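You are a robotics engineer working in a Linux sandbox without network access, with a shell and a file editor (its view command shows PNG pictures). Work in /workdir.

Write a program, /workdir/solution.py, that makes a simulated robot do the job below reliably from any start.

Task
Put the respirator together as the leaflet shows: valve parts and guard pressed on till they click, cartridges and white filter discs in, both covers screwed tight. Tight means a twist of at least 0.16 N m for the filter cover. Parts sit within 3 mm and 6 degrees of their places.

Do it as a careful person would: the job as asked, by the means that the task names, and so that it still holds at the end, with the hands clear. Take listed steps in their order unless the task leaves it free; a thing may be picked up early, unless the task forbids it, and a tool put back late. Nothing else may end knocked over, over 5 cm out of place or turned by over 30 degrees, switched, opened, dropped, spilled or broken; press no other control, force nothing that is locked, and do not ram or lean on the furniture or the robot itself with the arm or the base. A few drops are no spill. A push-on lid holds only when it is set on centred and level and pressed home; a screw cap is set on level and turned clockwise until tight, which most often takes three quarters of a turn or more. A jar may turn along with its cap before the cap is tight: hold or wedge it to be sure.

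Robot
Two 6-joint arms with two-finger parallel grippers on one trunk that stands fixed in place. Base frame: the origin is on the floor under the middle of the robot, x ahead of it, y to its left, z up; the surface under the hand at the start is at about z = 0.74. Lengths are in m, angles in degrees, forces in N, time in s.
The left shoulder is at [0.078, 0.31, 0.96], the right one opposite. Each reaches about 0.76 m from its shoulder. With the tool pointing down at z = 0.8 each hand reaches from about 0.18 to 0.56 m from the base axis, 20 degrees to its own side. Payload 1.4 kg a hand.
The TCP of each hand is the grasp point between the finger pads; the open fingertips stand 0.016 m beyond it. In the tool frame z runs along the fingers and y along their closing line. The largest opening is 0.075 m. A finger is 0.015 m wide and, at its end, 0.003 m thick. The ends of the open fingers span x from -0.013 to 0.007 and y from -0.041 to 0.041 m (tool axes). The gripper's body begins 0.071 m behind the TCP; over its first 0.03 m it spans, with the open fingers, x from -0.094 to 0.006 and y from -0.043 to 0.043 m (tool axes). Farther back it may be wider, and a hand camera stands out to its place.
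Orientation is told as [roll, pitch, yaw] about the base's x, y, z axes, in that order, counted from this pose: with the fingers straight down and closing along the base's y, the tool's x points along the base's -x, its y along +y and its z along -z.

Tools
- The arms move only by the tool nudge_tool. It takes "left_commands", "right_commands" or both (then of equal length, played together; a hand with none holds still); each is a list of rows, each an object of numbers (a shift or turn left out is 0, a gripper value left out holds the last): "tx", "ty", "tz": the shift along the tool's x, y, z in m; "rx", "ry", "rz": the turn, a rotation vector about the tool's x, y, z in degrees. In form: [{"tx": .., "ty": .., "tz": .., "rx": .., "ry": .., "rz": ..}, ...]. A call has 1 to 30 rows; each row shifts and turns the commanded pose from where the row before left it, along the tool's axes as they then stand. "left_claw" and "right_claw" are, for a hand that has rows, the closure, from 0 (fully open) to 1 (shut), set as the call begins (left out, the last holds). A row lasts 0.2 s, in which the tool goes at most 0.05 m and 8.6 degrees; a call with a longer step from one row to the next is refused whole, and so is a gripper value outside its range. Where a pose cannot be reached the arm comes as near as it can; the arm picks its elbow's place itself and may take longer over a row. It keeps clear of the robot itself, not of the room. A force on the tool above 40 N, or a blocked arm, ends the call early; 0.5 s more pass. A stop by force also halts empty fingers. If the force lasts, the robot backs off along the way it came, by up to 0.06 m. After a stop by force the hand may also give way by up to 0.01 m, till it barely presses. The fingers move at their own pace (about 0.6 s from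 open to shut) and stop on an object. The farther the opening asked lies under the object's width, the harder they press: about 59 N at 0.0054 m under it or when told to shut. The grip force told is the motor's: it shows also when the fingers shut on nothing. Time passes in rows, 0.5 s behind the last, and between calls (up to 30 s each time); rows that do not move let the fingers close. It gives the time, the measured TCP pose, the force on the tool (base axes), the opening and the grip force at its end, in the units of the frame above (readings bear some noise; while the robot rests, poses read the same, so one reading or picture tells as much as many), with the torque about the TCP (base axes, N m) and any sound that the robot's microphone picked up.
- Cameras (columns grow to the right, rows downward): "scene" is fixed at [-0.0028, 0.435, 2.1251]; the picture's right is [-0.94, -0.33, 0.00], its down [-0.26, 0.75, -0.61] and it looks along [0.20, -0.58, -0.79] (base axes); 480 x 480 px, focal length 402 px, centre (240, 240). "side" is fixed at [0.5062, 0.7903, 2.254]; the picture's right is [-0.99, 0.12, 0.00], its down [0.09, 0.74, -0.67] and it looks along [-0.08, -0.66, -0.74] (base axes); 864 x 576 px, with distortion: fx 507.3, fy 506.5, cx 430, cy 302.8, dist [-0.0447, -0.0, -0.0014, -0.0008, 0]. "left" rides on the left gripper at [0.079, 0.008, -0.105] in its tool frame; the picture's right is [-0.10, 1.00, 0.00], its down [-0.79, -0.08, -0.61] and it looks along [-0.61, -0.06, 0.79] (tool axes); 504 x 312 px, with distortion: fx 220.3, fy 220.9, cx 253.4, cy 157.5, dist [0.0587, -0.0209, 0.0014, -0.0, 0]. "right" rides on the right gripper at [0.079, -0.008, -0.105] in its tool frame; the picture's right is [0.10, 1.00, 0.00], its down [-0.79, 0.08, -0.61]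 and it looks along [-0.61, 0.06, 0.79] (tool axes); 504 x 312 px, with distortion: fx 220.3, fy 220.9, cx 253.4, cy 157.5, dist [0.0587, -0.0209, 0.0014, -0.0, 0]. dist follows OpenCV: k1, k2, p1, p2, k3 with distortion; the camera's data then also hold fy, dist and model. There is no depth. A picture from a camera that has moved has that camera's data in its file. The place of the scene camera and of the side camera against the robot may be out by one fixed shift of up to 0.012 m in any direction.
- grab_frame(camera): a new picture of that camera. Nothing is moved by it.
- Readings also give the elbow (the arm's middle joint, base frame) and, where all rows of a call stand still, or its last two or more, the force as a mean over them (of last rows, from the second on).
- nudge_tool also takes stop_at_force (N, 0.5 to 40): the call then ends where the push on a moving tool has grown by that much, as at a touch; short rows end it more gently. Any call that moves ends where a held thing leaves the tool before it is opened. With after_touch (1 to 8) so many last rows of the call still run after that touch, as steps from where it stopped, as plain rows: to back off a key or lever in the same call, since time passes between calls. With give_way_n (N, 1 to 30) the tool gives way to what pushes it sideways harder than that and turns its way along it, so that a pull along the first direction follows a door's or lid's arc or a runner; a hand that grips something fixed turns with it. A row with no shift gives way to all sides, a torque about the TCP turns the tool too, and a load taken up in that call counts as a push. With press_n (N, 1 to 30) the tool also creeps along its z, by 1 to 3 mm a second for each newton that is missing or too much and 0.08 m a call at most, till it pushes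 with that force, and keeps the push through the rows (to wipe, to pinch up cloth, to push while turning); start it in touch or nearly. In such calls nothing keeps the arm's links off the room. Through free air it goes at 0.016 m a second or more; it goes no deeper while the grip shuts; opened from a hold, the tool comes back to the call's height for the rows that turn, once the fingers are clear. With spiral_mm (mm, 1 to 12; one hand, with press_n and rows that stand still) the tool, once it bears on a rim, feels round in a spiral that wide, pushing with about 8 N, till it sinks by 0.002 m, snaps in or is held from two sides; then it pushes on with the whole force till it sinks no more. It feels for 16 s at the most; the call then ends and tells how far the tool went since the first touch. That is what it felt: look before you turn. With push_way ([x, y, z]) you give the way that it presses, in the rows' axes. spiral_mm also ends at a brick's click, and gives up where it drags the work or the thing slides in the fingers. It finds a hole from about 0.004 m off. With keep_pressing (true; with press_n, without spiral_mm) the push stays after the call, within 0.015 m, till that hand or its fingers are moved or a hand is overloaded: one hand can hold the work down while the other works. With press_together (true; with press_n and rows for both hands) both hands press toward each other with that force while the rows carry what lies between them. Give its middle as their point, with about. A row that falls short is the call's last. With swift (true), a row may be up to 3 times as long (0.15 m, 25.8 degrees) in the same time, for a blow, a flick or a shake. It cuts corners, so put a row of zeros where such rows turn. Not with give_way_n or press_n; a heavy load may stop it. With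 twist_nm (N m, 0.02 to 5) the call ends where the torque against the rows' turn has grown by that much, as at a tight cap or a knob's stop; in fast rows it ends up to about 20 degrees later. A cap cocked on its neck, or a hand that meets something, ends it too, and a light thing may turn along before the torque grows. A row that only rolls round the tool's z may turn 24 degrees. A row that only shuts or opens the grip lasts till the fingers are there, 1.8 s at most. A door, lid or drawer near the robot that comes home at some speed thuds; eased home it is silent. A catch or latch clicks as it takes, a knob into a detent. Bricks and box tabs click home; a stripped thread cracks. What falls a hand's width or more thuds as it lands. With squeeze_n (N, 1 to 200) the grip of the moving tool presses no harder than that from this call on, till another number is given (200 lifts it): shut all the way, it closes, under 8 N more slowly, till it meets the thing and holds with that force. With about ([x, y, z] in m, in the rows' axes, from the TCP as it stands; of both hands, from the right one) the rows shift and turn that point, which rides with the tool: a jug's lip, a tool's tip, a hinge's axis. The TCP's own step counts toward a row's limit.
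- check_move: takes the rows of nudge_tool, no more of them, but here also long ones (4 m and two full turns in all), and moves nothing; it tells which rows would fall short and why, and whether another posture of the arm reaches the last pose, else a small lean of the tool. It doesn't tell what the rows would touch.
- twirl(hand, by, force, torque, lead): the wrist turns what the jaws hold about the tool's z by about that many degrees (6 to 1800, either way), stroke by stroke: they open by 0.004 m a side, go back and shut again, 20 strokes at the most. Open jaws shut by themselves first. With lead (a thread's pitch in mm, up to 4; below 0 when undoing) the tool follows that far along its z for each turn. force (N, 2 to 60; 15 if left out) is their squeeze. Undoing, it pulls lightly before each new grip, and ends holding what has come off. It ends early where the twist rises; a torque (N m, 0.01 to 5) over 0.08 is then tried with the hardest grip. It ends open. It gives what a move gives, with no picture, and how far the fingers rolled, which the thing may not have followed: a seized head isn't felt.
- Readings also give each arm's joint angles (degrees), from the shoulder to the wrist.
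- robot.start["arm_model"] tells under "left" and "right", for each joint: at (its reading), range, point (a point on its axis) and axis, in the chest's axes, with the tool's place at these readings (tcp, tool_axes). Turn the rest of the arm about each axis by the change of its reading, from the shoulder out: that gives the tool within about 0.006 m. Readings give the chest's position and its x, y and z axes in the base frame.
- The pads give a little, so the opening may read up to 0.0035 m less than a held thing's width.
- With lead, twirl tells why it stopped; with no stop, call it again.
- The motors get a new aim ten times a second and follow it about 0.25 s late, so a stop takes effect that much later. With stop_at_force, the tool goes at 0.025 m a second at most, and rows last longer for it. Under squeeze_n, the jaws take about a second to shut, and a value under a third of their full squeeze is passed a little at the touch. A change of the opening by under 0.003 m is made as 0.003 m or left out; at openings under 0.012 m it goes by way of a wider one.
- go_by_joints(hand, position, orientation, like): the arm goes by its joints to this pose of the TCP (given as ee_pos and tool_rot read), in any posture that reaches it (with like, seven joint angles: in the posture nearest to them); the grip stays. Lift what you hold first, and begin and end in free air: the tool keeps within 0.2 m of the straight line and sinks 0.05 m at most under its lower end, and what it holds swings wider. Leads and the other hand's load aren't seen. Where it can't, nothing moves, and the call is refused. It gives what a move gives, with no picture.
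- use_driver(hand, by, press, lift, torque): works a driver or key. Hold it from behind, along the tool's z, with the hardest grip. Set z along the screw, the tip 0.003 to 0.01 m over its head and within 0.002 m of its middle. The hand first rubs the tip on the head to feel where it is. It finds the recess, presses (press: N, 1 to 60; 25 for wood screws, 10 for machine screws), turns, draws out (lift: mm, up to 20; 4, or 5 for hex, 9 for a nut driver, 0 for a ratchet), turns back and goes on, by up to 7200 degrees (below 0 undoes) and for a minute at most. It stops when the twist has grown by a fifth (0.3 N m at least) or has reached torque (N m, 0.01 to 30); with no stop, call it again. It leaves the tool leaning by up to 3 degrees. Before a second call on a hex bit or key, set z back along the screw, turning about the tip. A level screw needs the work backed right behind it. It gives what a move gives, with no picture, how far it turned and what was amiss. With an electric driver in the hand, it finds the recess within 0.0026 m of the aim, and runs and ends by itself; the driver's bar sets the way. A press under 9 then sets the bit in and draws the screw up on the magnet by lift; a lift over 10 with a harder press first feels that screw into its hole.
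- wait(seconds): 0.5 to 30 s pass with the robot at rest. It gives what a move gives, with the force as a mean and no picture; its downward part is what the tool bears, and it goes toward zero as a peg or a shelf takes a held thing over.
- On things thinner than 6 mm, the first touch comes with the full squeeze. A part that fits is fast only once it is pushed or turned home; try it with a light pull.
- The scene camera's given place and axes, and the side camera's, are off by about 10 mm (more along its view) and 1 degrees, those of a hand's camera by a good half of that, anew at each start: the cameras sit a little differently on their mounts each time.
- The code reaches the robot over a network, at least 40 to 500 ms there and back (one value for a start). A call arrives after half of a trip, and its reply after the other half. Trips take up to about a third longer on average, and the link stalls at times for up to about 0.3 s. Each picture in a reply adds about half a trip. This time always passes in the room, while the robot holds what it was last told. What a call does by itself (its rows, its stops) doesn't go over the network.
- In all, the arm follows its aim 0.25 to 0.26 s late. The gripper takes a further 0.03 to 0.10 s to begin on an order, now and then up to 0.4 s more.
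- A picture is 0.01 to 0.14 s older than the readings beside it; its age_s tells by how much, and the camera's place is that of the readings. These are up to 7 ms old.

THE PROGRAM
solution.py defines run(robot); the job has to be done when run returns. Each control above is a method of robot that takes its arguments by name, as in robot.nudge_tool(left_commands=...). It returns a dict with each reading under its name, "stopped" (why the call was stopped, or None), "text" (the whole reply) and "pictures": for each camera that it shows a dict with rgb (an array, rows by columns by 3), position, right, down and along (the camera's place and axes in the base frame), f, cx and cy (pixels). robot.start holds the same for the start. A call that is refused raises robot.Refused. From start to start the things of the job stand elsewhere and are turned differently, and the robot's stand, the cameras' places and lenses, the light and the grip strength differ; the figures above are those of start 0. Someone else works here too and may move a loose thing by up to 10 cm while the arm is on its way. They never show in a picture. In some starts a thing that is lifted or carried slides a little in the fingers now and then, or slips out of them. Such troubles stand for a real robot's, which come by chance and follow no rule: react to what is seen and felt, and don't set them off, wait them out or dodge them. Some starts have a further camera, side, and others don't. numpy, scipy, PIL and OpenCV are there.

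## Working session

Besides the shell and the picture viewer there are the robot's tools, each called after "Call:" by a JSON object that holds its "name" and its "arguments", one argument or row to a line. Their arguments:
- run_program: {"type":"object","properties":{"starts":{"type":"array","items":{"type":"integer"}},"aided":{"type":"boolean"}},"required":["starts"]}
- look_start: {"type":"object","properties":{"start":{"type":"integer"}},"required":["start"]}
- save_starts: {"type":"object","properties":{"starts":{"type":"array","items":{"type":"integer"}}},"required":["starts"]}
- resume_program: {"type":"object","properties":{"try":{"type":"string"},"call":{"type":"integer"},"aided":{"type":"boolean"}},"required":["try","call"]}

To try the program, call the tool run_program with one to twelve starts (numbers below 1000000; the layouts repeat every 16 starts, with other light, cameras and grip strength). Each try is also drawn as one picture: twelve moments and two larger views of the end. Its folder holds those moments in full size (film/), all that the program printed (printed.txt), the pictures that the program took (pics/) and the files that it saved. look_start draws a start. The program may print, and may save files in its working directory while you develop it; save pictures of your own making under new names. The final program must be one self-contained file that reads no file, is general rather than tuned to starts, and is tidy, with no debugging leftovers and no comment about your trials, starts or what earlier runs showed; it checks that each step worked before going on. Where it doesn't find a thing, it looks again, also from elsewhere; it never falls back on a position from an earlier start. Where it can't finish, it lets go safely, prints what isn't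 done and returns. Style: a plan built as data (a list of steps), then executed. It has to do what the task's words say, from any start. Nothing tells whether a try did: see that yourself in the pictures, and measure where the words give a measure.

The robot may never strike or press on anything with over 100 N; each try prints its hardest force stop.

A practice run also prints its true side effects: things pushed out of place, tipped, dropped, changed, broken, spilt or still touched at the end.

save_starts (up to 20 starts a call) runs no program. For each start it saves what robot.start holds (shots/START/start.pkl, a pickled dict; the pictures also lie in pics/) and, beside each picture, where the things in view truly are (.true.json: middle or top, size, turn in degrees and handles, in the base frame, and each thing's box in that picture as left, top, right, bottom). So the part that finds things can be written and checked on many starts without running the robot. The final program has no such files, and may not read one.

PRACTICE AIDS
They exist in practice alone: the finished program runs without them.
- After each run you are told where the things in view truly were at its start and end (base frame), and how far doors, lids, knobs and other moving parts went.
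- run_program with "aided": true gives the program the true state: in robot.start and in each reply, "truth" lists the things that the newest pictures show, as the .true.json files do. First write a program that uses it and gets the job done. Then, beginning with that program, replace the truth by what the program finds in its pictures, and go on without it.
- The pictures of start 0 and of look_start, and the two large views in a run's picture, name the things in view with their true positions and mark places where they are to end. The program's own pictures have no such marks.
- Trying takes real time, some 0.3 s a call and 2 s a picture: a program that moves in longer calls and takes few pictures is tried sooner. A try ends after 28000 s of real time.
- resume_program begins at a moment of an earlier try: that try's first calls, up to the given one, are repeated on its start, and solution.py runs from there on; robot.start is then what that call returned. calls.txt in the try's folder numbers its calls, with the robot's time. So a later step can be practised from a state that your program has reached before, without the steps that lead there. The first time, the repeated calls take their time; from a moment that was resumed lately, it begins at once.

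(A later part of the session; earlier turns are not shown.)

```bash
cd /workdir && cat src/e_find.py src/f_move.py
```

```text
# ---------------------------------------------------------------- finding things in pictures

CELL = 2 * MM
GRID_X, GRID_Y = 0.1 + np.arange(350) * CELL, -0.6 + np.arange(600) * CELL
GRID = np.dstack(np.meshgrid(GRID_X, GRID_Y, indexing="ij"))
COMPASS = np.c_[np.cos(np.arange(16) * np.pi / 8), np.sin(np.arange(16) * np.pi / 8)]
# How a round thing stands out: the mix of log red, green and blue that is higher on it and by how much,
# the radii that show this colour, a radius just outside, and the heights of its top and its foot (mm).
LOOKS = {"blue": ((-0.3, -0.7, 1), 0.4, (0, 10), 20, 3, 0),
         "orange": ((1, -1, 0), 0.25, (0, 8), 18, 3, 0),
         "cover": ((-1, 1, 0), 0.5, (29,), 40, 32, 0),
         "white": ((0, 0, 1), 0.3, (0, 12, 23), 34, 3, -3),
         "seat": ((0, 0, 1), 0.2, (3, 13), 20, 14, 0),
         "guard": ((-0.3, -0.4, -0.3), 0.4, (0, 16), 25, 33, 0),
         "cup": ((-1, 0, 0), 0.5, (14, 26), 37, 0, -34),
         "port": ((-1, 0, 0), 0.4, (6, 13), 24, 0, -20)}


def moved(image, offset):
    """A map whose cells hold what lies at this offset from them."""
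    shift = np.float32([[1, 0, -offset[1] / CELL], [0, 1, -offset[0] / CELL]])
    return cv2.warpAffine(image, shift, image.shape[::-1], flags=cv2.INTER_NEAREST, borderValue=np.nan)


class Overhead:
    """A view laid flat, to search it for things that stand upright."""

    def __init__(self, view):
        self.view, self.eye = view, view.eye
        self.logs = np.log(view.rgb + 10)

    def flat(self, image, z, zoom=1):
        """The image on the plane at height z; not a number where it does not show that."""
        points = self.eye.inv()(np.insert(GRID[2::5, 2::5], 2, z, axis=2))
        pixels = cv2.resize(self.view.project(points).astype(np.float32), None, fx=5 * zoom, fy=5 * zoom)
        depth = cv2.resize(points[..., 2].astype(np.float32), None, fx=5 * zoom, fy=5 * zoom)
        hidden = (sample(self.view.blind, pixels, cv2.INTER_NEAREST) > 0) | (depth < 0.05) | (depth > 0.5)
        return np.where(hidden, np.float32("nan"), sample(image, pixels))

    def rings(self, z):
        """How much the picture looks like circles within circles round each cell."""
        grey = self.flat(self.logs.mean(2), z, 2)
        slope = cv2.Sobel(grey, -1, 0, 1) + 1j * cv2.Sobel(grey, -1, 1, 0)
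        with np.errstate(invalid="ignore"):
            grain = np.nan_to_num(slope ** 2 / (np.abs(slope) ** 2 + 0.15 ** 2))
        offsets = np.arange(-13, 14)[:, None] + 1j * np.arange(-13, 14)
        kernel = (np.abs(np.abs(offsets) - 7.5) < 5) * np.exp(2j * np.angle(offsets))
        return sum(cv2.filter2D(cv2.resize(part(grain), None, fx=0.5, fy=0.5, interpolation=cv2.INTER_AREA), -1, part(kernel))
                   for part in (np.real, np.imag)) / np.abs(kernel).sum()

    def likeness(self, kind, z):
        """For each cell, from 0 to about 1: how much it looks as if such a thing stood there with its foot at z."""
        if kind == "cartridge":
            return self.rings(z + HEIGHT[kind]) / 0.6
        mix, step, inner, outer, top, foot = LOOKS[kind]
        colour = self.logs @ np.float32(mix)
        upper, lower = self.flat(colour, z + top * MM), self.flat(colour, z + foot * MM)
        total, count = 0, 0
        for way in COMPASS * MM:
            inside = np.min([moved(upper, way * radius) for radius in inner], 0)
            facing = (self.eye.t[0] - GRID_X[:, None]) * way[0] + (self.eye.t[1] - GRID_Y) * way[1] > 0
            rise = inside - np.where(facing, moved(lower, way * outer), moved(upper, way * outer))
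            total, count = total + np.nan_to_num(np.clip(rise / step, 0, 1)), count + np.isfinite(rise)
        return cv2.GaussianBlur(total / np.maximum(count, 14), (0, 0), 1)

    def places(self, kind):
        """The likeliest poses of a loose part."""
        z = BOARD_Z + (0.005 if kind == "white" else -0.001)
        score = self.likeness(kind, z)
        peaks = (score >= 0.72) & (score == cv2.dilate(score, np.ones((21, 21))))
        return [Pose([*place, z]) for place in GRID[peaks][np.argsort(-score[peaks])[:4]]]

    def facepiece_places(self, tops):
        """The likeliest pose of the facepiece, given for each site what shows there and at what height."""
        maps = {top: self.likeness(top[0], BOARD_Z + top[1]) for top in set(tops.values())}
        best, places = 0.6, []
        for yaw in np.arange(0, 360, 5) * DEG:
            turn = rot(UP * yaw)
            scores = np.nan_to_num([moved(maps[top], turn @ SITES[site]) for site, top in tops.items()])
            score = (scores.sum(0) + scores.min(0)) / 4
            if score.max() > best:
                best, places = score.max(), [Pose([*GRID.reshape(-1, 2)[score.argmax()], BOARD_Z], turn)]
        return places


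def find_furniture(views):
    """From the survey's views: the board's pose, and a height map of all that stays in its place."""
    stack = np.array([[each.flat(each.logs[..., colour].copy(), BOARD_Z) for colour in range(3)]
                      for each in map(Overhead, views)])
    red, green, blue = np.ma.median(np.ma.masked_invalid(stack), axis=0).filled(0)
    wood, best = np.clip(red - blue, *np.percentile((red - blue)[red > 0], [25, 85])), -np.inf
    offsets = np.dstack(np.meshgrid(np.arange(-125, 126), np.arange(-195, 196), indexing="ij")) * CELL
    for yaw in np.arange(-12, 12.1, 0.5) * DEG:
        turn = rot(UP * yaw)
        beyond = (np.abs(offsets @ turn[:2, :2]) - BOARD_HALF).max(2)
        kernel = np.float32(np.where(beyond < 0, 1 + 3 * (beyond > -0.02), -4 * (beyond < 0.02)))
        score = cv2.filter2D(wood - np.median(wood), -1, kernel, borderType=cv2.BORDER_CONSTANT)
        if score.max() > best:
            best, board = score.max(), Pose([*GRID.reshape(-1, 2)[score.argmax()], BOARD_Z], turn)

    local = (GRID - board.t[:2]) @ board.R[:2, :2]
    on_board = (np.abs(local) < BOARD_HALF).all(2)
    heights = np.where(on_board, BOARD_Z, TABLE_Z)
    for place, radius in BOARD_STANDS:
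        heights[np.linalg.norm(local - place, axis=2) < radius] = STAND_Z
    heights[GRID_X < BODY_FRONT] = BODY_TOP

    behind = (local[..., 0] > BOARD_HALF[0] + 0.004) & (np.abs(local[..., 1]) < 0.35)
    paper = cv2.morphologyEx(np.uint8(behind & (blue > np.median(green[on_board]) - 0.08)), cv2.MORPH_OPEN, np.ones((5, 25)))
    x, y = local[(paper > 0) if paper.sum() > 1500 else behind].T
    foot = np.percentile(x, 0.5)
    ends = np.percentile(y[x < foot + 0.03], [0, 100]) + [-0.01, 0.01]
    slope = np.clip((local[..., 0] - foot) / np.tan(LEAFLET_LEAN), 0, 0.27)
    leaflet = TABLE_Z + slope * (local[..., 1] > ends[0]) * (local[..., 1] < ends[1])
    return board, np.float32(np.maximum(heights, leaflet))

# ---------------------------------------------------------------- moving

ROW_KEYS = ("tx", "ty", "tz", "rx", "ry", "rz")
JOINT_LAG = np.array([0.28, 0.85, 0.4, 0.38, 0.38, 0.33]) * DEG   # how far a joint trails its command
JOINT_SAG = np.array([0, 0.14, 0.08, 0.04, 0, 0]) * DEG
JOINT_STIFFNESS = np.array([80, 80, 80, 10, 10, 10.0])   # N m a radian
SHOULDER, WRIST = [1], [3, 4]                            # the joints that stick the least
FULL_OPENING = 0.075
HOVER_Z = 0.91


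class Trouble(Exception):
    """A step did not work out."""


def row(start, move):
    return dict(zip(ROW_KEYS, np.r_[move[:3] @ start.R, move[3:] @ start.R / DEG].tolist()))


class Arm:
    """Drives one arm. Poses given to it are true ones; 'command' is in terms of the readings."""

    def __init__(self, scene, hand):
        self.scene, self.hand = scene, hand
        self.command, self.command_known = read_pose(scene.reply, hand), False
        self.tool = Tool(scene.belief, hand, inverse(hand, self.command)[0])
        self.pivot = (arm_base(hand) + JOINT_POINTS[0])[:2]
        self.bias = np.zeros(6)         # what the last small turns of the joints fell short by
        self.held = None
        self.release = FULL_OPENING     # the opening that frees what it works on

    def reading(self, name):
        return self.scene.reply[f"{self.hand}_{name}"]

    def bearing(self, point):
        x, y = point[:2] - self.pivot
        return np.arctan2(y, x)

    def distance(self, points):
        return np.linalg.norm(points[..., :2] - self.pivot, axis=-1)

    def slack(self, pose):
        """By how many degrees a pose is within reach."""
        q, stretch = self.tool.joints_for(pose)
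        return min((q - JOINT_LOW).min() / DEG, (JOINT_HIGH - q).min() / DEG, stretch / MM - 3)

    def raised(self, pose, z=HOVER_Z):
        """A pose at no less than this height, leaning outward as much as it must to be in reach."""
        tries = [Pose([*pose.t[:2], max(pose.t[2], z)], rot(rot(UP * self.bearing(pose.t)) @ [0, -lean, 0]) @ pose.R)
                 for lean in np.arange(0, 25, 2) * DEG]
        return next((each for each in tries if self.slack(each) > 1.5), max(tries, key=self.slack))

    def over(self, pose, point, place):
        """The pose with a point of the hand at this place, from which shoulder and wrist alone lead to the given one."""
        q = inverse(self.hand, pose)[0]
        for _ in range(3):
            now, jacobian, _ = forward(self.hand, q)
            levers = carried(jacobian, now.R @ point)[:3, SHOULDER + WRIST]
            q[SHOULDER + WRIST] += np.linalg.solve(levers, place - now(point))
        return self.raised(forward(self.hand, q)[0], 0)

    def clears_body(self, pose):
        """Whether the robot's own check lets the hand go down to this pose, with the other arm out of the way."""
        self.scene.park(self.scene.arms[OTHER[self.hand]])
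        above, goal = (forward(self.hand, self.tool.joints_for(each)[0])[0] for each in (self.raised(pose), pose))
        rows = [row(self.command, self.command.step_to(above)), row(above, above.step_to(goal))]
        return "no clear posture" not in self.scene.robot.check_move(**{self.hand + "_commands": rows})["text"]

    def send(self, commands=(), still=4, opening=None, pace=1.0, may_stop=False, **options):
        """Runs the command through these poses and lets the arm swing out; returns why the robot stopped,
        if it did and may."""
        rows = []
        for goal in commands:
            move = self.command.step_to(goal)
            count = int(np.ceil(max(norm(move[:3]) / 0.04 / pace, norm(move[3:]) / (7.5 * DEG) / pace, 1)))
            for _ in range(count):
                rows.append(row(self.command, move / count))
                self.command = self.command.nudged(move / count)
        rows += [{}] * still
        if opening is not None:
            options[self.hand + "_claw"] = float(np.clip(1 - opening / FULL_OPENING, 0, 1))
        self.bias = np.zeros(6)
        for first in range(0, len(rows), 30):
            self.scene.call("nudge_tool", **{self.hand + "_commands": rows[first:first + 30]}, **options)
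            why = self.halted(may_stop)
            if why:
                return why
        return None

    def send_exactly(self, command, may_stop=False):
        """Gives a command near the last one to the joints themselves; rows leave it some millimetres open."""
        turn = Rotation.from_matrix(command.R @ POINTING_DOWN).as_euler("xyz", degrees=True)
        like = np.insert(inverse(self.hand, command)[0] / DEG, 2, 0)
        try:
            self.scene.call("go_by_joints", hand=self.hand, position=command.t.tolist(), orientation=turn.tolist(),
                            like=like.tolist())
        except self.scene.robot.Refused:
            return self.send([command], may_stop=may_stop)
        self.command, self.command_known = command, True
        return self.halted(may_stop)

    def halted(self, may_stop):
        """Why the last move ended early, if it did."""
        reply = self.scene.reply
        why = reply["stopped"] or next((key for key in reply if "out of reach" in key), None)
        if why:
            for arm in self.scene.arms.values() if reply["stopped"] else [self]:
                arm.command, arm.command_known = read_pose(reply, arm.hand), "now the measured one" in why
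            if not may_stop:
                raise Trouble(f"the {self.hand} arm stopped: {why}")
        return why

    def aim(self, q, before):
        """The command under which the joints, coming from 'before', come to rest at q."""
        lag = JOINT_LAG * np.sign(q - before) * np.interp(np.abs(q - before) / DEG, [0.05, 0.06, 0.45], [0, 0.6, 1])
        return forward(self.hand, np.clip(q + lag - JOINT_SAG + self.bias, JOINT_LOW, JOINT_HIGH))[0]

    def line(self, pose, **options):
        """Straight to a pose."""
        if self.slack(pose) < -1:
            raise Trouble(f"the {self.hand} arm does not reach")
        return self.send([self.aim(self.tool.joints_for(pose)[0], self.tool.q)], **options)

    def rise(self, z=HOVER_Z, pace=0.6):
        """Straight up; in free air the robot's command is then set anew if it is in doubt."""
        now = self.tool.pose
        if now.t[2] < z - 0.012:
            steps = [self.raised(now, height) for height in (min(now.t[2] + 0.03, z), z)]
            self.send([self.aim(self.tool.joints_for(pose)[0], self.tool.q) for pose in steps], pace=pace)
        lag = inverse(self.hand, self.command)[0] - self.tool.q
        if not self.command_known or np.abs(lag[[0, 4, 5]]).max() > 1.5 * DEG:
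            self.relax()

    def travel(self, pose, z=HOVER_Z, **options):
        """Up to a safe height and over to above a pose, with all joints turning evenly."""
        self.rise(z)
        start, goal = self.tool.q, self.tool.joints_for(self.raised(pose, z))[0]
        if np.abs(goal - start).max() > 2 * DEG or options:
            count = int(np.abs(goal - start).max() / (6 * DEG)) + 1
            path = [forward(self.hand, start + (goal - start) * i / count)[0] for i in range(1, count)]
            self.send(path + [self.aim(goal, start)], **options)

    def miss(self, pose, point):
        """By how much a point of the hand is off the place that it has at the given pose."""
        return pose(point) - self.tool.pose(point)

    def levers(self, point):
        """How a point of the hand moves with each joint."""
        now, jacobian, _ = forward(self.hand, self.tool.q)
        return carried(jacobian, now.R @ point)[:3]

    def turns_to(self, pose, point, joints, axes=np.eye(3)):
        """The turns of these joints that bring a point of the hand to its place at the pose, along these axes."""
        turns = np.zeros(6)
        turns[joints] = np.linalg.pinv(axes @ self.levers(point)[:, joints]) @ axes @ self.miss(pose, point)
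        return turns

    def turn_joints(self, turns, point):
        """Turns joints by small angles, a few millimetres of the hand's way at a time."""
        start = self.tool.q
        goals = np.linspace(start, start + turns, int(norm(self.levers(point) @ turns) / (6 * MM)) + 2)[1:]
        for goal in goals:
            self.send_exactly(self.aim(goal, start))
        self.bias = np.clip(self.bias + 0.3 * (goals[-1] - self.tool.q), -JOINT_LAG, JOINT_LAG)

    def trim(self, pose, point, within=0.5 * MM, over=1.2 * MM, tries=8):
        """Brings a point of the hand to its place at the pose, over a short way and with little force;
        it may stay 'over' too high and 2 mm too low."""
        for _ in range(tries):
            miss = self.miss(pose, point)
            if not -over < miss[2] < 2 * MM:
                self.turn_joints(self.turns_to(pose, point, SHOULDER + WRIST), point)
            elif norm(miss[:2]) > within:
                self.turn_joints(self.turns_to(pose, point, WRIST, np.eye(3)[:2]), point)
        return self.miss(pose, point)

    def line_up(self, pose, point, within=0.4 * MM, axes=None):
        """Turns the wrist until the shoulder alone would swing a point of the hand to its place at the pose,
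        or until it is there along these axes. Tells whether it was so from the first."""
        for count in range(6):
            turns = self.turns_to(pose, point, SHOULDER + WRIST) if axes is None else self.turns_to(pose, point, WRIST, axes)
            turns[SHOULDER] = 0
            if norm(self.levers(point) @ turns) < within:
                break
            self.turn_joints(turns, point)
        return count == 0

    def sink(self, pose, point):
        """Swings a point of the hand down to its height at the pose. The shoulder moves in jerks, so it moves alone."""
        for _ in range(3):
            if self.miss(pose, point)[2] < -MM:
                self.turn_joints(self.turns_to(pose, point, SHOULDER, UP[None]), point)

    def pushing(self, q, point, force):
        """The command under which the arm, held up at q, pushes with this force at a point of the hand."""
        now, jacobian, _ = forward(self.hand, q + self.tool.error[:6])
        torques = force @ carried(jacobian, now.R @ point)[:3]
        return forward(self.hand, np.clip(q - JOINT_SAG + torques / JOINT_STIFFNESS, JOINT_LOW, JOINT_HIGH))[0]

    def relax(self):
        """Stops pushing."""
        self.bias = np.zeros(6)
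        self.send_exactly(self.aim(self.tool.q, self.tool.q), may_stop=True)
```

```bash
cd /workdir && cat src/g_scene.py src/h_plan.py
```

```text
# ---------------------------------------------------------------- keeping track of the scene

INVENTORY = ("facepiece", "cover", "cover", "cartridge", "cartridge", "white", "white",
             "blue", "blue", "orange", "guard", "seat")
# Places to look from: x, y toward the hand's own side, z, heading toward that side and lean in degrees.
LOOKOUTS = ((0.24, 0.30, 0.94, 0, 0), (0.24, 0.10, 0.95, 0, 0), (0.36, 0.05, 0.95, -15, 6),
            (0.46, 0.10, 0.94, -10, 20), (0.50, 0.32, 0.93, 0, 20), (0.37, 0.31, 0.94, 12, 8))
PARK = (0.24, 0.42, 0.98, 0, 0)


def lookout(hand, x, y, z, heading, lean):
    return Pose([x, y * SIDE[hand], z], tool_axes(heading * DEG * SIDE[hand], lean * DEG))


def cells(points):
    """The map cells under these points."""
    i, j = np.rint((points[..., :2] - GRID[0, 0]) / CELL).astype(int).T
    return np.clip(i, 0, len(GRID_X) - 1), np.clip(j, 0, len(GRID_Y) - 1)


class Scene:
    """The robot with its two arms, and what it knows of the things before it."""

    def __init__(self, robot):
        self.robot, self.reply = robot, robot.start
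        self.clicks = self.pops = 0     # how often a push fit was heard to go home, and to come undone
        self.belief = Belief()
        self.arms = {hand: Arm(self, hand) for hand in HANDS}
        self.parts = [Part(self.belief, kind) for kind in INVENTORY]
        self.face = self.parts[0]
        self.board = self.ground = self.view = self.face_stood = None

    def call(self, name, **arguments):
        self.reply = getattr(self.robot, name)(**arguments)
        heard = str(self.reply.get("heard"))
        self.clicks, self.pops = self.clicks + ("snap" in heard or "click" in heard), self.pops + ("pop" in heard)
        for hand, arm in self.arms.items():
            arm.tool.moved_to(inverse(hand, read_pose(self.reply, hand))[0])
            arm.tool.opening = arm.reading("gripper_width")
        return self.reply

    @property
    def covers(self):
        """The covers that are on the facepiece."""
        return [part for part in self.parts if part.kind == "cover" and part.site]

    def fitted(self, site):
        """The parts at a site, from the lowest up."""
        return sorted((part for part in self.parts if part.site == site), key=lambda part: part.local.t[2] + HEIGHT[part.kind])

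    def look(self, arm, search=False):
        """Takes a picture and measures the parts in it; with search, it also seeks those that are missing.
        Tells for each part whether it showed, or None if it was out of sight."""
        picture = self.robot.grab_frame(camera=arm.hand)["pictures"][arm.hand]
        view = self.view = View(arm.tool, picture, [each.tool for each in self.arms.values()])
        view.mask_hands()
        if search and not arm.held and arm.tool.opening > 0.025:
            view.measure_fingers()
        shown = dict.fromkeys(self.parts)
        from_above = view.eye.t[2] > BOARD_Z + HEIGHT["facepiece"] + 0.01
        for _ in range(2):
            for part in sorted(self.belief.parts if from_above else self.covers, key=lambda part: part.site is None):
                if not part.firm and not shown[part]:
                    shown[part] = view.measure(part)
        if [shown[cover] for cover in self.covers] == [True, True]:
            shown[self.face] = True
        for part in self.belief.parts:
            if shown[part]:
                part.seen, part.missed = part.seen + 1, 0
            elif shown[part] is False:
                part.missed += 1
        if search:
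            self.search(view, shown)
        return shown

    def search(self, view, shown):
        overhead = Overhead(view)
        for kind in dict.fromkeys(INVENTORY):
            wanted = [part for part in self.parts if part.kind == kind and part.parent is None
                      and not shown[part] and (part.missed or part.seen < 2)]
            if not wanted or kind == "guard" and (self.face.missed or not self.face.seen):
                continue    # the facepiece's port looks like the guard
            places = overhead.facepiece_places(self.tops()) if kind == "facepiece" else overhead.places(kind)
            for pose in places:
                part = min(wanted, key=lambda part: norm(part.pose.t - pose.t) if part.seen else 0.15, default=None)
                if part and self.try_at(view, part, pose, shown):
                    shown[part] = True
                    wanted.remove(part)
            for part in wanted:
                if part.missed > min(part.seen, 2):
                    part.seen = 0

    def tops(self):
        """What shows at each site of the facepiece, and at what height."""
        tops = {"port": ("port", PORT_AT[2] * MM)} | dict.fromkeys(CUPS, ("cup", CUP_AT[0][2] * MM))
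        for site in SITES:
            for part in self.fitted(site):
                if part.kind != "blue":
                    tops[site] = (part.kind, part.local.t[2])
        return tops

    def crowded(self, part, shown):
        """Whether another part stands where this one is thought to be."""
        for other in self.belief.parts:
            if other is not part and other.parent is None and not other.missed:
                room = 0.75 * (RADIUS[part.kind] + RADIUS[other.kind])
                if other.kind == part.kind and not shown[other]:
                    room += 0.04
                if norm((other.pose.t - part.pose.t)[:2]) < room:
                    return True
        return False

    def try_at(self, view, part, pose, shown):
        """Takes it that the part stands about at this pose if the picture bears that out."""
        before = self.belief.snapshot()
        part.seen, part.missed = 1, 0
        if part is self.face:
            part.restart(pose, doubt((40, 40, 0.4), (0.3, 0.3, 15)))
            found = (all(view.measure(cover, doubt(4, 2), 0.7) for cover in self.covers)
                     and view.measure(part, doubt(4, (2, 2, 4)), 0.55 if self.covers else 0.7))
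        else:
            top, found = Pose(UP * HEIGHT[part.kind]), False
            view.found.pop(part, None)
            for tilt in [(0, 0), *(10 * DEG * COMPASS[::2])]:
                part.restart(pose @ top @ Pose(R=rot([*tilt, 0])) @ top.inv(), doubt((40, 40, 5), (9, 9, 20)))
                found = (not self.crowded(part, shown) and view.measure(part, doubt(4, (8, 8, 20)), 0.84)
                         and not self.crowded(part, shown))
                if found or not any(tilt) and not 0.4 < np.mean(view.found.get(part, 0)) < 0.84:
                    break
        if not found:
            self.belief.restore(before)
        return found

    def level(self, part, z, surely=True):
        """Takes in that a part stands upright at this height; unless surely, only if the pictures agree."""
        upright = Pose([*part.pose.t[:2], z], turn_onto(part.pose.R[:, 2], UP) @ part.pose.R)
        rows = np.diag(1 / doubt(0.6, 0.4))[2:5]
        miss, spread = rows @ upright.step_to(part.pose), rows @ part.spread() @ rows.T
        if surely or (np.trace(spread) > 3 and miss @ np.linalg.solve(spread + 25 * np.eye(3), miss) < 12):
            self.belief.observe(part, None, upright, rows)

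    def settle(self):
        """Parts that lie wholly on the board or the table are level with it."""
        for part in self.belief.parts:
            under = self.ground[np.linalg.norm(GRID - part.pose.t[:2], axis=2) < RADIUS[part.kind] + 0.006]
            if part.parent is None and len(under) and np.ptp(under) < MM:
                self.level(part, under[0], surely=False)

    def park(self, arm):
        arm.travel(lookout(arm.hand, *PARK))

    def survey(self, parts, least=0):
        """Looks from one place after another, at least so many times, until these parts are well known."""
        views = []
        for x_off, y_off, z_off in ((0, 0, 0), (0.03, 0.07, -0.02), (-0.02, -0.05, -0.02)):
            spots = [(arm, lookout(hand, *spot).shifted([x_off, y_off * SIDE[hand], z_off]))
                     for hand, arm in self.arms.items() for spot in LOOKOUTS]
            if self.board:
                spots.sort(key=lambda spot: min(norm(spot[1].t + [0.08, 0, 0] - part.pose.t) for part in parts))
            for arm, pose in spots:
                if len(views) >= least and all(part.seen > 1 and not part.missed for part in parts):
                    return views
                self.park(self.arms[OTHER[arm.hand]])
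                arm.travel(pose, opening=None if arm.held else FULL_OPENING * (pose.t[0] < 0.3))
                self.look(arm, search=True)
                views.append(self.view)
        lost = [NAMES[part.kind] for part in parts if not part.seen]
        if lost:
            raise Trouble("cannot find the " + " or the ".join(lost))
        return views

    def terrain(self, without=()):
        """A height map of all that lies about."""
        heights = self.ground.copy()
        for part in self.belief.parts:
            if part not in without and part.parent not in without:
                near = np.linalg.norm(GRID - part.middle[:2], axis=2) < RADIUS[part.kind] + 0.01
                eye = part.pose.t + 20 * UP
                rays = np.insert(GRID[near] - eye[:2], 2, -20, axis=1)
                for lathe in SHAPES[part.kind]:
                    far = lathe.hit(part.pose.inv()(eye), rays @ part.pose.R)[0]
                    heights[near] = np.maximum(heights[near], eye[2] - 20 * far)
        for rim in self.face.pose(np.array(CUP_AT) * MM) if self.face not in without else ():
            cup = np.linalg.norm(GRID - rim[:2], axis=2) < 31.5 * MM
            heights[cup] = np.maximum(heights[cup], rim[2])
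        return heights

# ---------------------------------------------------------------- choosing grips and places

TIP = np.array([-1, 0, 10]) * MM    # the point between the pads that takes hold
FINGERTIPS = np.array([[5, 0, 15], [-7.5, 0, 14]]) * MM
# In mm: the width gripped, the gap beside each open finger, the heights of the fingertips and of the
# top over the foot. In degrees: the hand's lean, best and steepest for fitting. The squeeze in N.
# In mm over the board: the height of the foot clear of its site, where it enters the fit and where it sits;
# and how much higher it may seem to rest.
Handling = namedtuple("Handling", "width gap low top lean steepest squeeze above entry seated leeway", defaults=(0,) * 4)
HANDLING = {"facepiece": Handling(62, 6.5, 59, 97, 10, 45, 60),
            "seat": Handling(30, 8, 7, 22, 12, 22, 45, 61, 56.6, 52, 4),
            "orange": Handling(13, 7, 3, 12, 12, 25, 4, 78, 74, 67, 3),
            "guard": Handling(39, 8, 18, 33, 12, 22, 45, 75, 57, 50, 4),
            "blue": Handling(13, 7, 3, 12, 18, 28, 4, 70, 64, 54, 3.5),
            "cartridge": Handling(57, 7, 17, 26, 8, 20, 30, 83, 78, 66, 3),
            "white": Handling(56, 7, -1.5, 3, 10, 20, 6, 98, 93.5, 93.5, 2),
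            "cover": Handling(69, 3, 12, 33, 8, 20, 30, 102, 78.5, 76, 1.7)}
TURNING = Handling(69, 3, 15, 33, 0, 10, 7)     # a cover that is being screwed on
Grip = namedtuple("Grip", "cost arm part site how heading lean")
Strokes = namedtuple("Strokes", "score arm lean first last holder fork")
TURNING_Z, FORK_Z = 92 * MM, 91 * MM    # heights of the TIP over the board
STROKE_STEP, STROKE_STEPS = 6 * DEG, 27


def hand_cloud(hand, opening):
    """Points all over a hand, with some air round its body."""
    lumps = hand_hulls(hand, opening)
    padded = [lump + 6 * MM * np.sign(lump - lump.mean(0)) for lump in lumps[4:]]
    return np.vstack([filled(lump, 4) for lump in lumps[:4] + padded])


class Room:
    """Tells how near a hand comes to what lies about."""

    def __init__(self, heights):
        self.layers = np.array([cv2.dilate(heights, cv2.getStructuringElement(cv2.MORPH_ELLIPSE, (size, size)))
                                for size in (3, 5, 7, 11)])

    def cost(self, points):
        i, j = cells(points)
        return (np.inf, 4, 1.5, 0.5, 0)[(self.layers[:, i, j] < points[:, 2]).all(1).sum()]

    def hides(self, point, eye):
        points = np.linspace(point, eye, 40)[5:]
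        return (self.layers[1][cells(points)] > points[:, 2]).any()


def grip_pose(grip, up=0.0):
    """The hand's pose for a grip, or so many mm short of it."""
    axes, pose = tool_axes(grip.heading, grip.lean * DEG), grip.part.pose
    dip = -((FINGERTIPS - TIP) @ axes.T)[:, 2].min()
    foot = Pose(pose(SITES.get(grip.site, 0 * UP)), turn_onto(UP, pose.R[:, 2]))
    along = min(up, grip.how.top - grip.how.low + 6)
    return (foot @ Pose(UP * ((grip.how.low + along) * MM + dip) - axes @ TIP, axes)).shifted(UP * (up - along) * MM)


def short_of(grip, up):
    """The pose, so many mm clear of the part, from which shoulder and wrist bring the hand down to a grip."""
    return grip.arm.over(grip_pose(grip), TIP, grip_pose(grip, grip.how.top - grip.how.low + up)(TIP))


def holding(arm, in_hand, point, turn=0.0, tilt=0.0):
    """The hand's pose that has a held part upright with its foot at a point; the hand heads straight out
    from its arm but for 'turn'. With tilt, hand and part lean so much less."""
    axis = in_hand.R[:, 2]
    axes = tool_axes(arm.bearing(point) + turn, np.arctan2(-axis[0], -axis[2]))
    axes = turn_onto(axes @ axis, UP) @ axes
    axes = rot(axes[:, 1] * tilt) @ axes
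    return Pose(point - axes @ in_hand.t, axes)


def grips(scene, part, site=None, how=None):
    """All ways to take a part, or the facepiece by one of its sites. Squeezed along its length or width,
    the facepiece would give and spring the valve parts, so it is only gripped across a diagonal."""
    how = how or HANDLING[part.kind]
    room = Room(scene.terrain(without=() if site else (part,)))
    found = []
    for arm in scene.arms.values():
        cloud = hand_cloud(arm.hand, (how.width + 2 * how.gap) * MM)
        centre = part.pose(SITES.get(site, 0 * UP))
        turns = np.arange(-100, 101, 10)
        if site:
            diagonals = (np.arctan2(*part.pose.R[1::-1, 0]) - arm.bearing(centre)) / DEG % 90 + np.arange(-225, 136, 90)
            turns = [turn + aside for turn, aside in product(diagonals, (-9, 0, 9)) if abs(turn + aside) < 110]
        for turn, more in product(turns, range(-30, 51, 4)) if arm.distance(centre) < 0.72 else ():
            grip = Grip(0, arm, part, site, how, arm.bearing(centre) + turn * DEG, how.lean + more + 2)
            if not -18 < grip.lean < 62:
                continue
            poses = grip_pose(grip), grip_pose(grip, how.top - how.low + 6)
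            slack = min(map(arm.slack, poses))
            if slack > 2:
                near = max(room.cost(pose(cloud) + UP * max(1.5 - how.low, 0) * MM) for pose in poses)
                hidden = not site and room.hides(part.middle, poses[1](arm.tool.camera.local.t))
                cost = abs(grip.lean - how.lean) / 8 + abs(turn) / 60 + near + 25 * hidden + max(5 - slack, 0) / 3
                found += [grip._replace(cost=cost)] * bool(np.isfinite(near))
    return sorted(found, key=lambda grip: grip.cost)


def first_clear(options, what):
    """The first of these (grip, ...) that the robot's own body is not in the way of."""
    for option in options[:40]:
        if option[0].arm.clears_body(grip_pose(option[0])):
            return option
    raise Trouble("no way to take the " + what)


def serves(scene, arm, in_hand, how, site):
    """By how many degrees an arm reaches a site with a part held so."""
    return min(arm.slack(holding(arm, in_hand, scene.face.pose(SITES[site] + UP * z * MM)))
               for z in (how.seated, how.above + 8))


def choose_grip(scene, parts, sites):
    """The best grip on one of these parts and the site for it; no site if it has to be taken anew on the way."""
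    options = []
    for part in parts:
        slacks = {}
        for grip in grips(scene, part):
            options.append((grip._replace(cost=grip.cost + 20), None))
            for site in sites if 0 <= grip.lean <= grip.how.steepest else ():
                key = grip.arm, grip.lean, site
                if key not in slacks:
                    slacks[key] = serves(scene, grip.arm, grip_pose(grip).inv() @ part.pose, grip.how, site)
                if slacks[key] > 2:
                    stretch = grip.arm.distance(scene.face.pose(SITES[site]))
                    options.append((grip._replace(cost=grip.cost + 15 * stretch + max(5 - slacks[key], 0) / 2), site))
    return first_clear(sorted(options, key=lambda option: option[0].cost), NAMES[parts[0].kind])


def distance_map(blocked):
    return cv2.distanceTransform(np.uint8(~blocked), cv2.DIST_L2, 5) * CELL


def choose_rest(scene, arm, taker):
    """Where on the board a hand can put its part down for 'taker' to have it within easy reach: the arguments
    of holding()."""
    part, heights = arm.held, scene.terrain(without=(arm.held,))
    places = GRID[::5, ::5].reshape(-1, 2)
    flat = distance_map(np.abs(scene.ground - BOARD_Z) > MM)[cells(places)] - RADIUS[part.kind]
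    free = distance_map(heights > STAND_Z + MM)[cells(places)] - RADIUS[part.kind]
    costs = (np.abs(taker.distance(places) - 0.36) + 0.1 * np.linalg.norm(places - part.pose.t[:2], axis=1)
             + 2 * np.maximum(0.05 - free, 0) + np.maximum(0.33 - places[:, 0], 0))
    good = (flat > 0.008) & (free > 0.015)
    room, cloud = Room(heights), hand_cloud(arm.hand, arm.release)
    for tilt in np.array([0, 10, 20, 30]) * DEG:
        for place, turn in product(places[good][np.argsort(costs[good])[:150]], np.array([0, 35, -35]) * DEG):
            point = np.r_[place, BOARD_Z + RADIUS[part.kind] * np.sin(tilt)]
            pose = holding(arm, part.local, point, turn, tilt)
            if arm.slack(pose) > 3 and room.cost(pose(cloud) + 4 * MM * UP) == 0 and arm.clears_body(pose):
                return point, turn, tilt
    raise Trouble("no place to put the " + NAMES[part.kind])


def strain(scene, places, turn, sites):
    """How far the arms have to stretch for these sites with the facepiece at each of these places."""
    left, right = ([arm.distance(places + (turn @ SITES[site])[:2]) for site in sites] for arm in scene.arms.values())
    if sites == PORT:
        return np.minimum(left[0], right[0]) - 0.035
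    askew = (turn @ rot(-6 * DEG * UP))[0, 0] ** 2      # the cups should stand side by side, one for each hand
    return np.minimum(np.maximum(left[0], right[1]), np.maximum(left[1], right[0])) + 0.14 * askew


def choose_shift(scene, sites, limit):
    """A grip on the facepiece and a better pose for it, unless the strain for these sites is under the limit."""
    face = scene.face
    now = strain(scene, face.pose.t[:2], face.pose.R, sites)
    if now < limit:
        return None
    heights = scene.terrain(without=(face,))
    places = GRID[::3, ::3][scene.ground[::3, ::3] == np.float32(BOARD_Z)]
    edge = distance_map(scene.ground < BOARD_Z - MM)
    fixed, loose = distance_map(scene.ground > BOARD_Z + MM), distance_map(heights > scene.ground + MM)
    goals = []
    for angle in np.arange(-170, 181, 10) * DEG:
        turn, free = turn_onto(face.pose.R[:, 2], UP) @ face.pose.R @ rot(UP * angle), np.inf
        for centre, radius, foot in FOOTPRINT:
            under = cells(places + (turn @ centre)[:2] * MM)
            free = np.minimum(free, loose[under] - radius * MM - 0.018)
            if foot:
                free = np.minimum(free, np.minimum(fixed[under] - 0.008, edge[under] + 0.004) - radius * MM)
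        stretch = strain(scene, places, turn, sites)
        costs = (np.maximum(stretch, 0.435) + 0.5 * np.maximum(0.015 - free, 0) + 0.008 * abs(angle)
                 + 0.02 * np.linalg.norm(places - face.pose.t[:2], axis=1) + np.maximum(0.37 - places[:, 0], 0))
        costs[(free < 0) | (stretch > now - 0.012)] = np.inf
        goals += [(costs[i], Pose([*places[i], BOARD_Z], turn)) for i in np.argsort(costs)[:1] if np.isfinite(costs[i])]
    covered = [cover.site for cover in scene.covers]
    how = HANDLING["facepiece"]._replace(width=69, gap=3, low=85, top=108) if len(covered) == 2 else HANDLING["facepiece"]
    ways = [grip for site in CUPS if goals and (len(covered) == 2 or site not in covered)
            for grip in grips(scene, face, site, how)]
    room, options = Room(heights), []
    for (cost, goal), grip in product(sorted(goals, key=lambda goal: goal[0])[:14], sorted(ways, key=lambda way: way.cost)[:150]):
        pose = goal @ face.pose.inv() @ grip_pose(grip)
        if grip.arm.slack(pose) > 4 and room.cost(pose(hand_cloud(grip.arm.hand, FULL_OPENING))) == 0:
            options.append((grip._replace(cost=cost + 0.002 * grip.cost), goal, pose))
    for grip, goal, pose in sorted(options, key=lambda option: option[0].cost)[:40]:
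        if grip.arm.clears_body(grip_pose(grip)) and grip.arm.clears_body(pose):
            return grip, goal
    return None


def at_site(scene, site, z, heading, lean):
    """The hand's pose with its TIP on the axis of a site."""
    axes = tool_axes(heading, lean * DEG)
    return Pose(scene.face.pose(SITES[site] + UP * z) - axes @ TIP, axes)


def fork_pose(scene, site, heading, lean, back=0.0):
    """The pose of a hand whose open fingers fork round the cover at a site, or so many mm short of it."""
    way = rot(UP * heading) @ [-1, 0, 0.3]
    return at_site(scene, site, FORK_Z, heading, lean).shifted(way * (8 + back) * MM)


def choose_strokes(scene, site):
    """How one hand turns the cover at a site while the other's open fingers fork round the other cover."""
    far = CUPS[1 - CUPS.index(site)]
    centre = scene.face.pose(SITES[site])
    along = centre - scene.face.pose(SITES[far])
    hand = "left" if along[1] > 0 else "right"
    arm, holder = scene.arms[hand], scene.arms[OTHER[hand]]
    cloud, fork_cloud = (hand_cloud(each.hand, FULL_OPENING) for each in (arm, holder))
    room, options = Room(scene.terrain(without=(scene.face,))), []
    headings = arm.bearing(centre) + np.arange(17, -18, -1) * STROKE_STEP
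    turning = {lean: [[at_site(scene, site, TURNING_Z + up * MM, heading, lean) for up in (0, 28)] for heading in headings]
               for lean in (0, 4, 8, 12)}
    reached = {lean: [min(map(arm.slack, poses)) > 2 and room.cost(poses[0](cloud)) == 0 for poses in turning[lean]]
               for lean in turning}
    for fork_lean, aside in product((76, 70, 64, 58), (0, 15, -15, 30, -30, 45, -45)):
        fork_heading = np.arctan2(along[1], along[0]) + aside * DEG
        path = [fork_pose(scene, far, fork_heading, fork_lean, back) for back in (0, 30, 60)]
        if min(map(holder.slack, path)) < 3 or max(room.cost(pose(fork_cloud)) for pose in path) > 0:
            continue
        tree = cKDTree(path[0](fork_cloud))
        for lean in turning:
            free = [ok and tree.query(np.vstack([pose(cloud) for pose in poses]), distance_upper_bound=0.014)[0].min() > 0.014
                    for ok, poses in zip(reached[lean], turning[lean])]
            for first, count in product(range(len(free)), range(5, STROKE_STEPS + 1)):
                if sum(free[first:first + count + 1]) > count:
                    ends = headings[first], headings[first + count]
                    score = 6 * count - 2 * lean - 0.7 * abs(aside) - 0.1 * abs(np.mean(ends) - headings.mean()) / DEG
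                    options.append(Strokes(score, arm, lean, *ends, holder, (far, fork_heading, fork_lean)))
    return max(options, key=lambda strokes: strokes.score, default=None)
```

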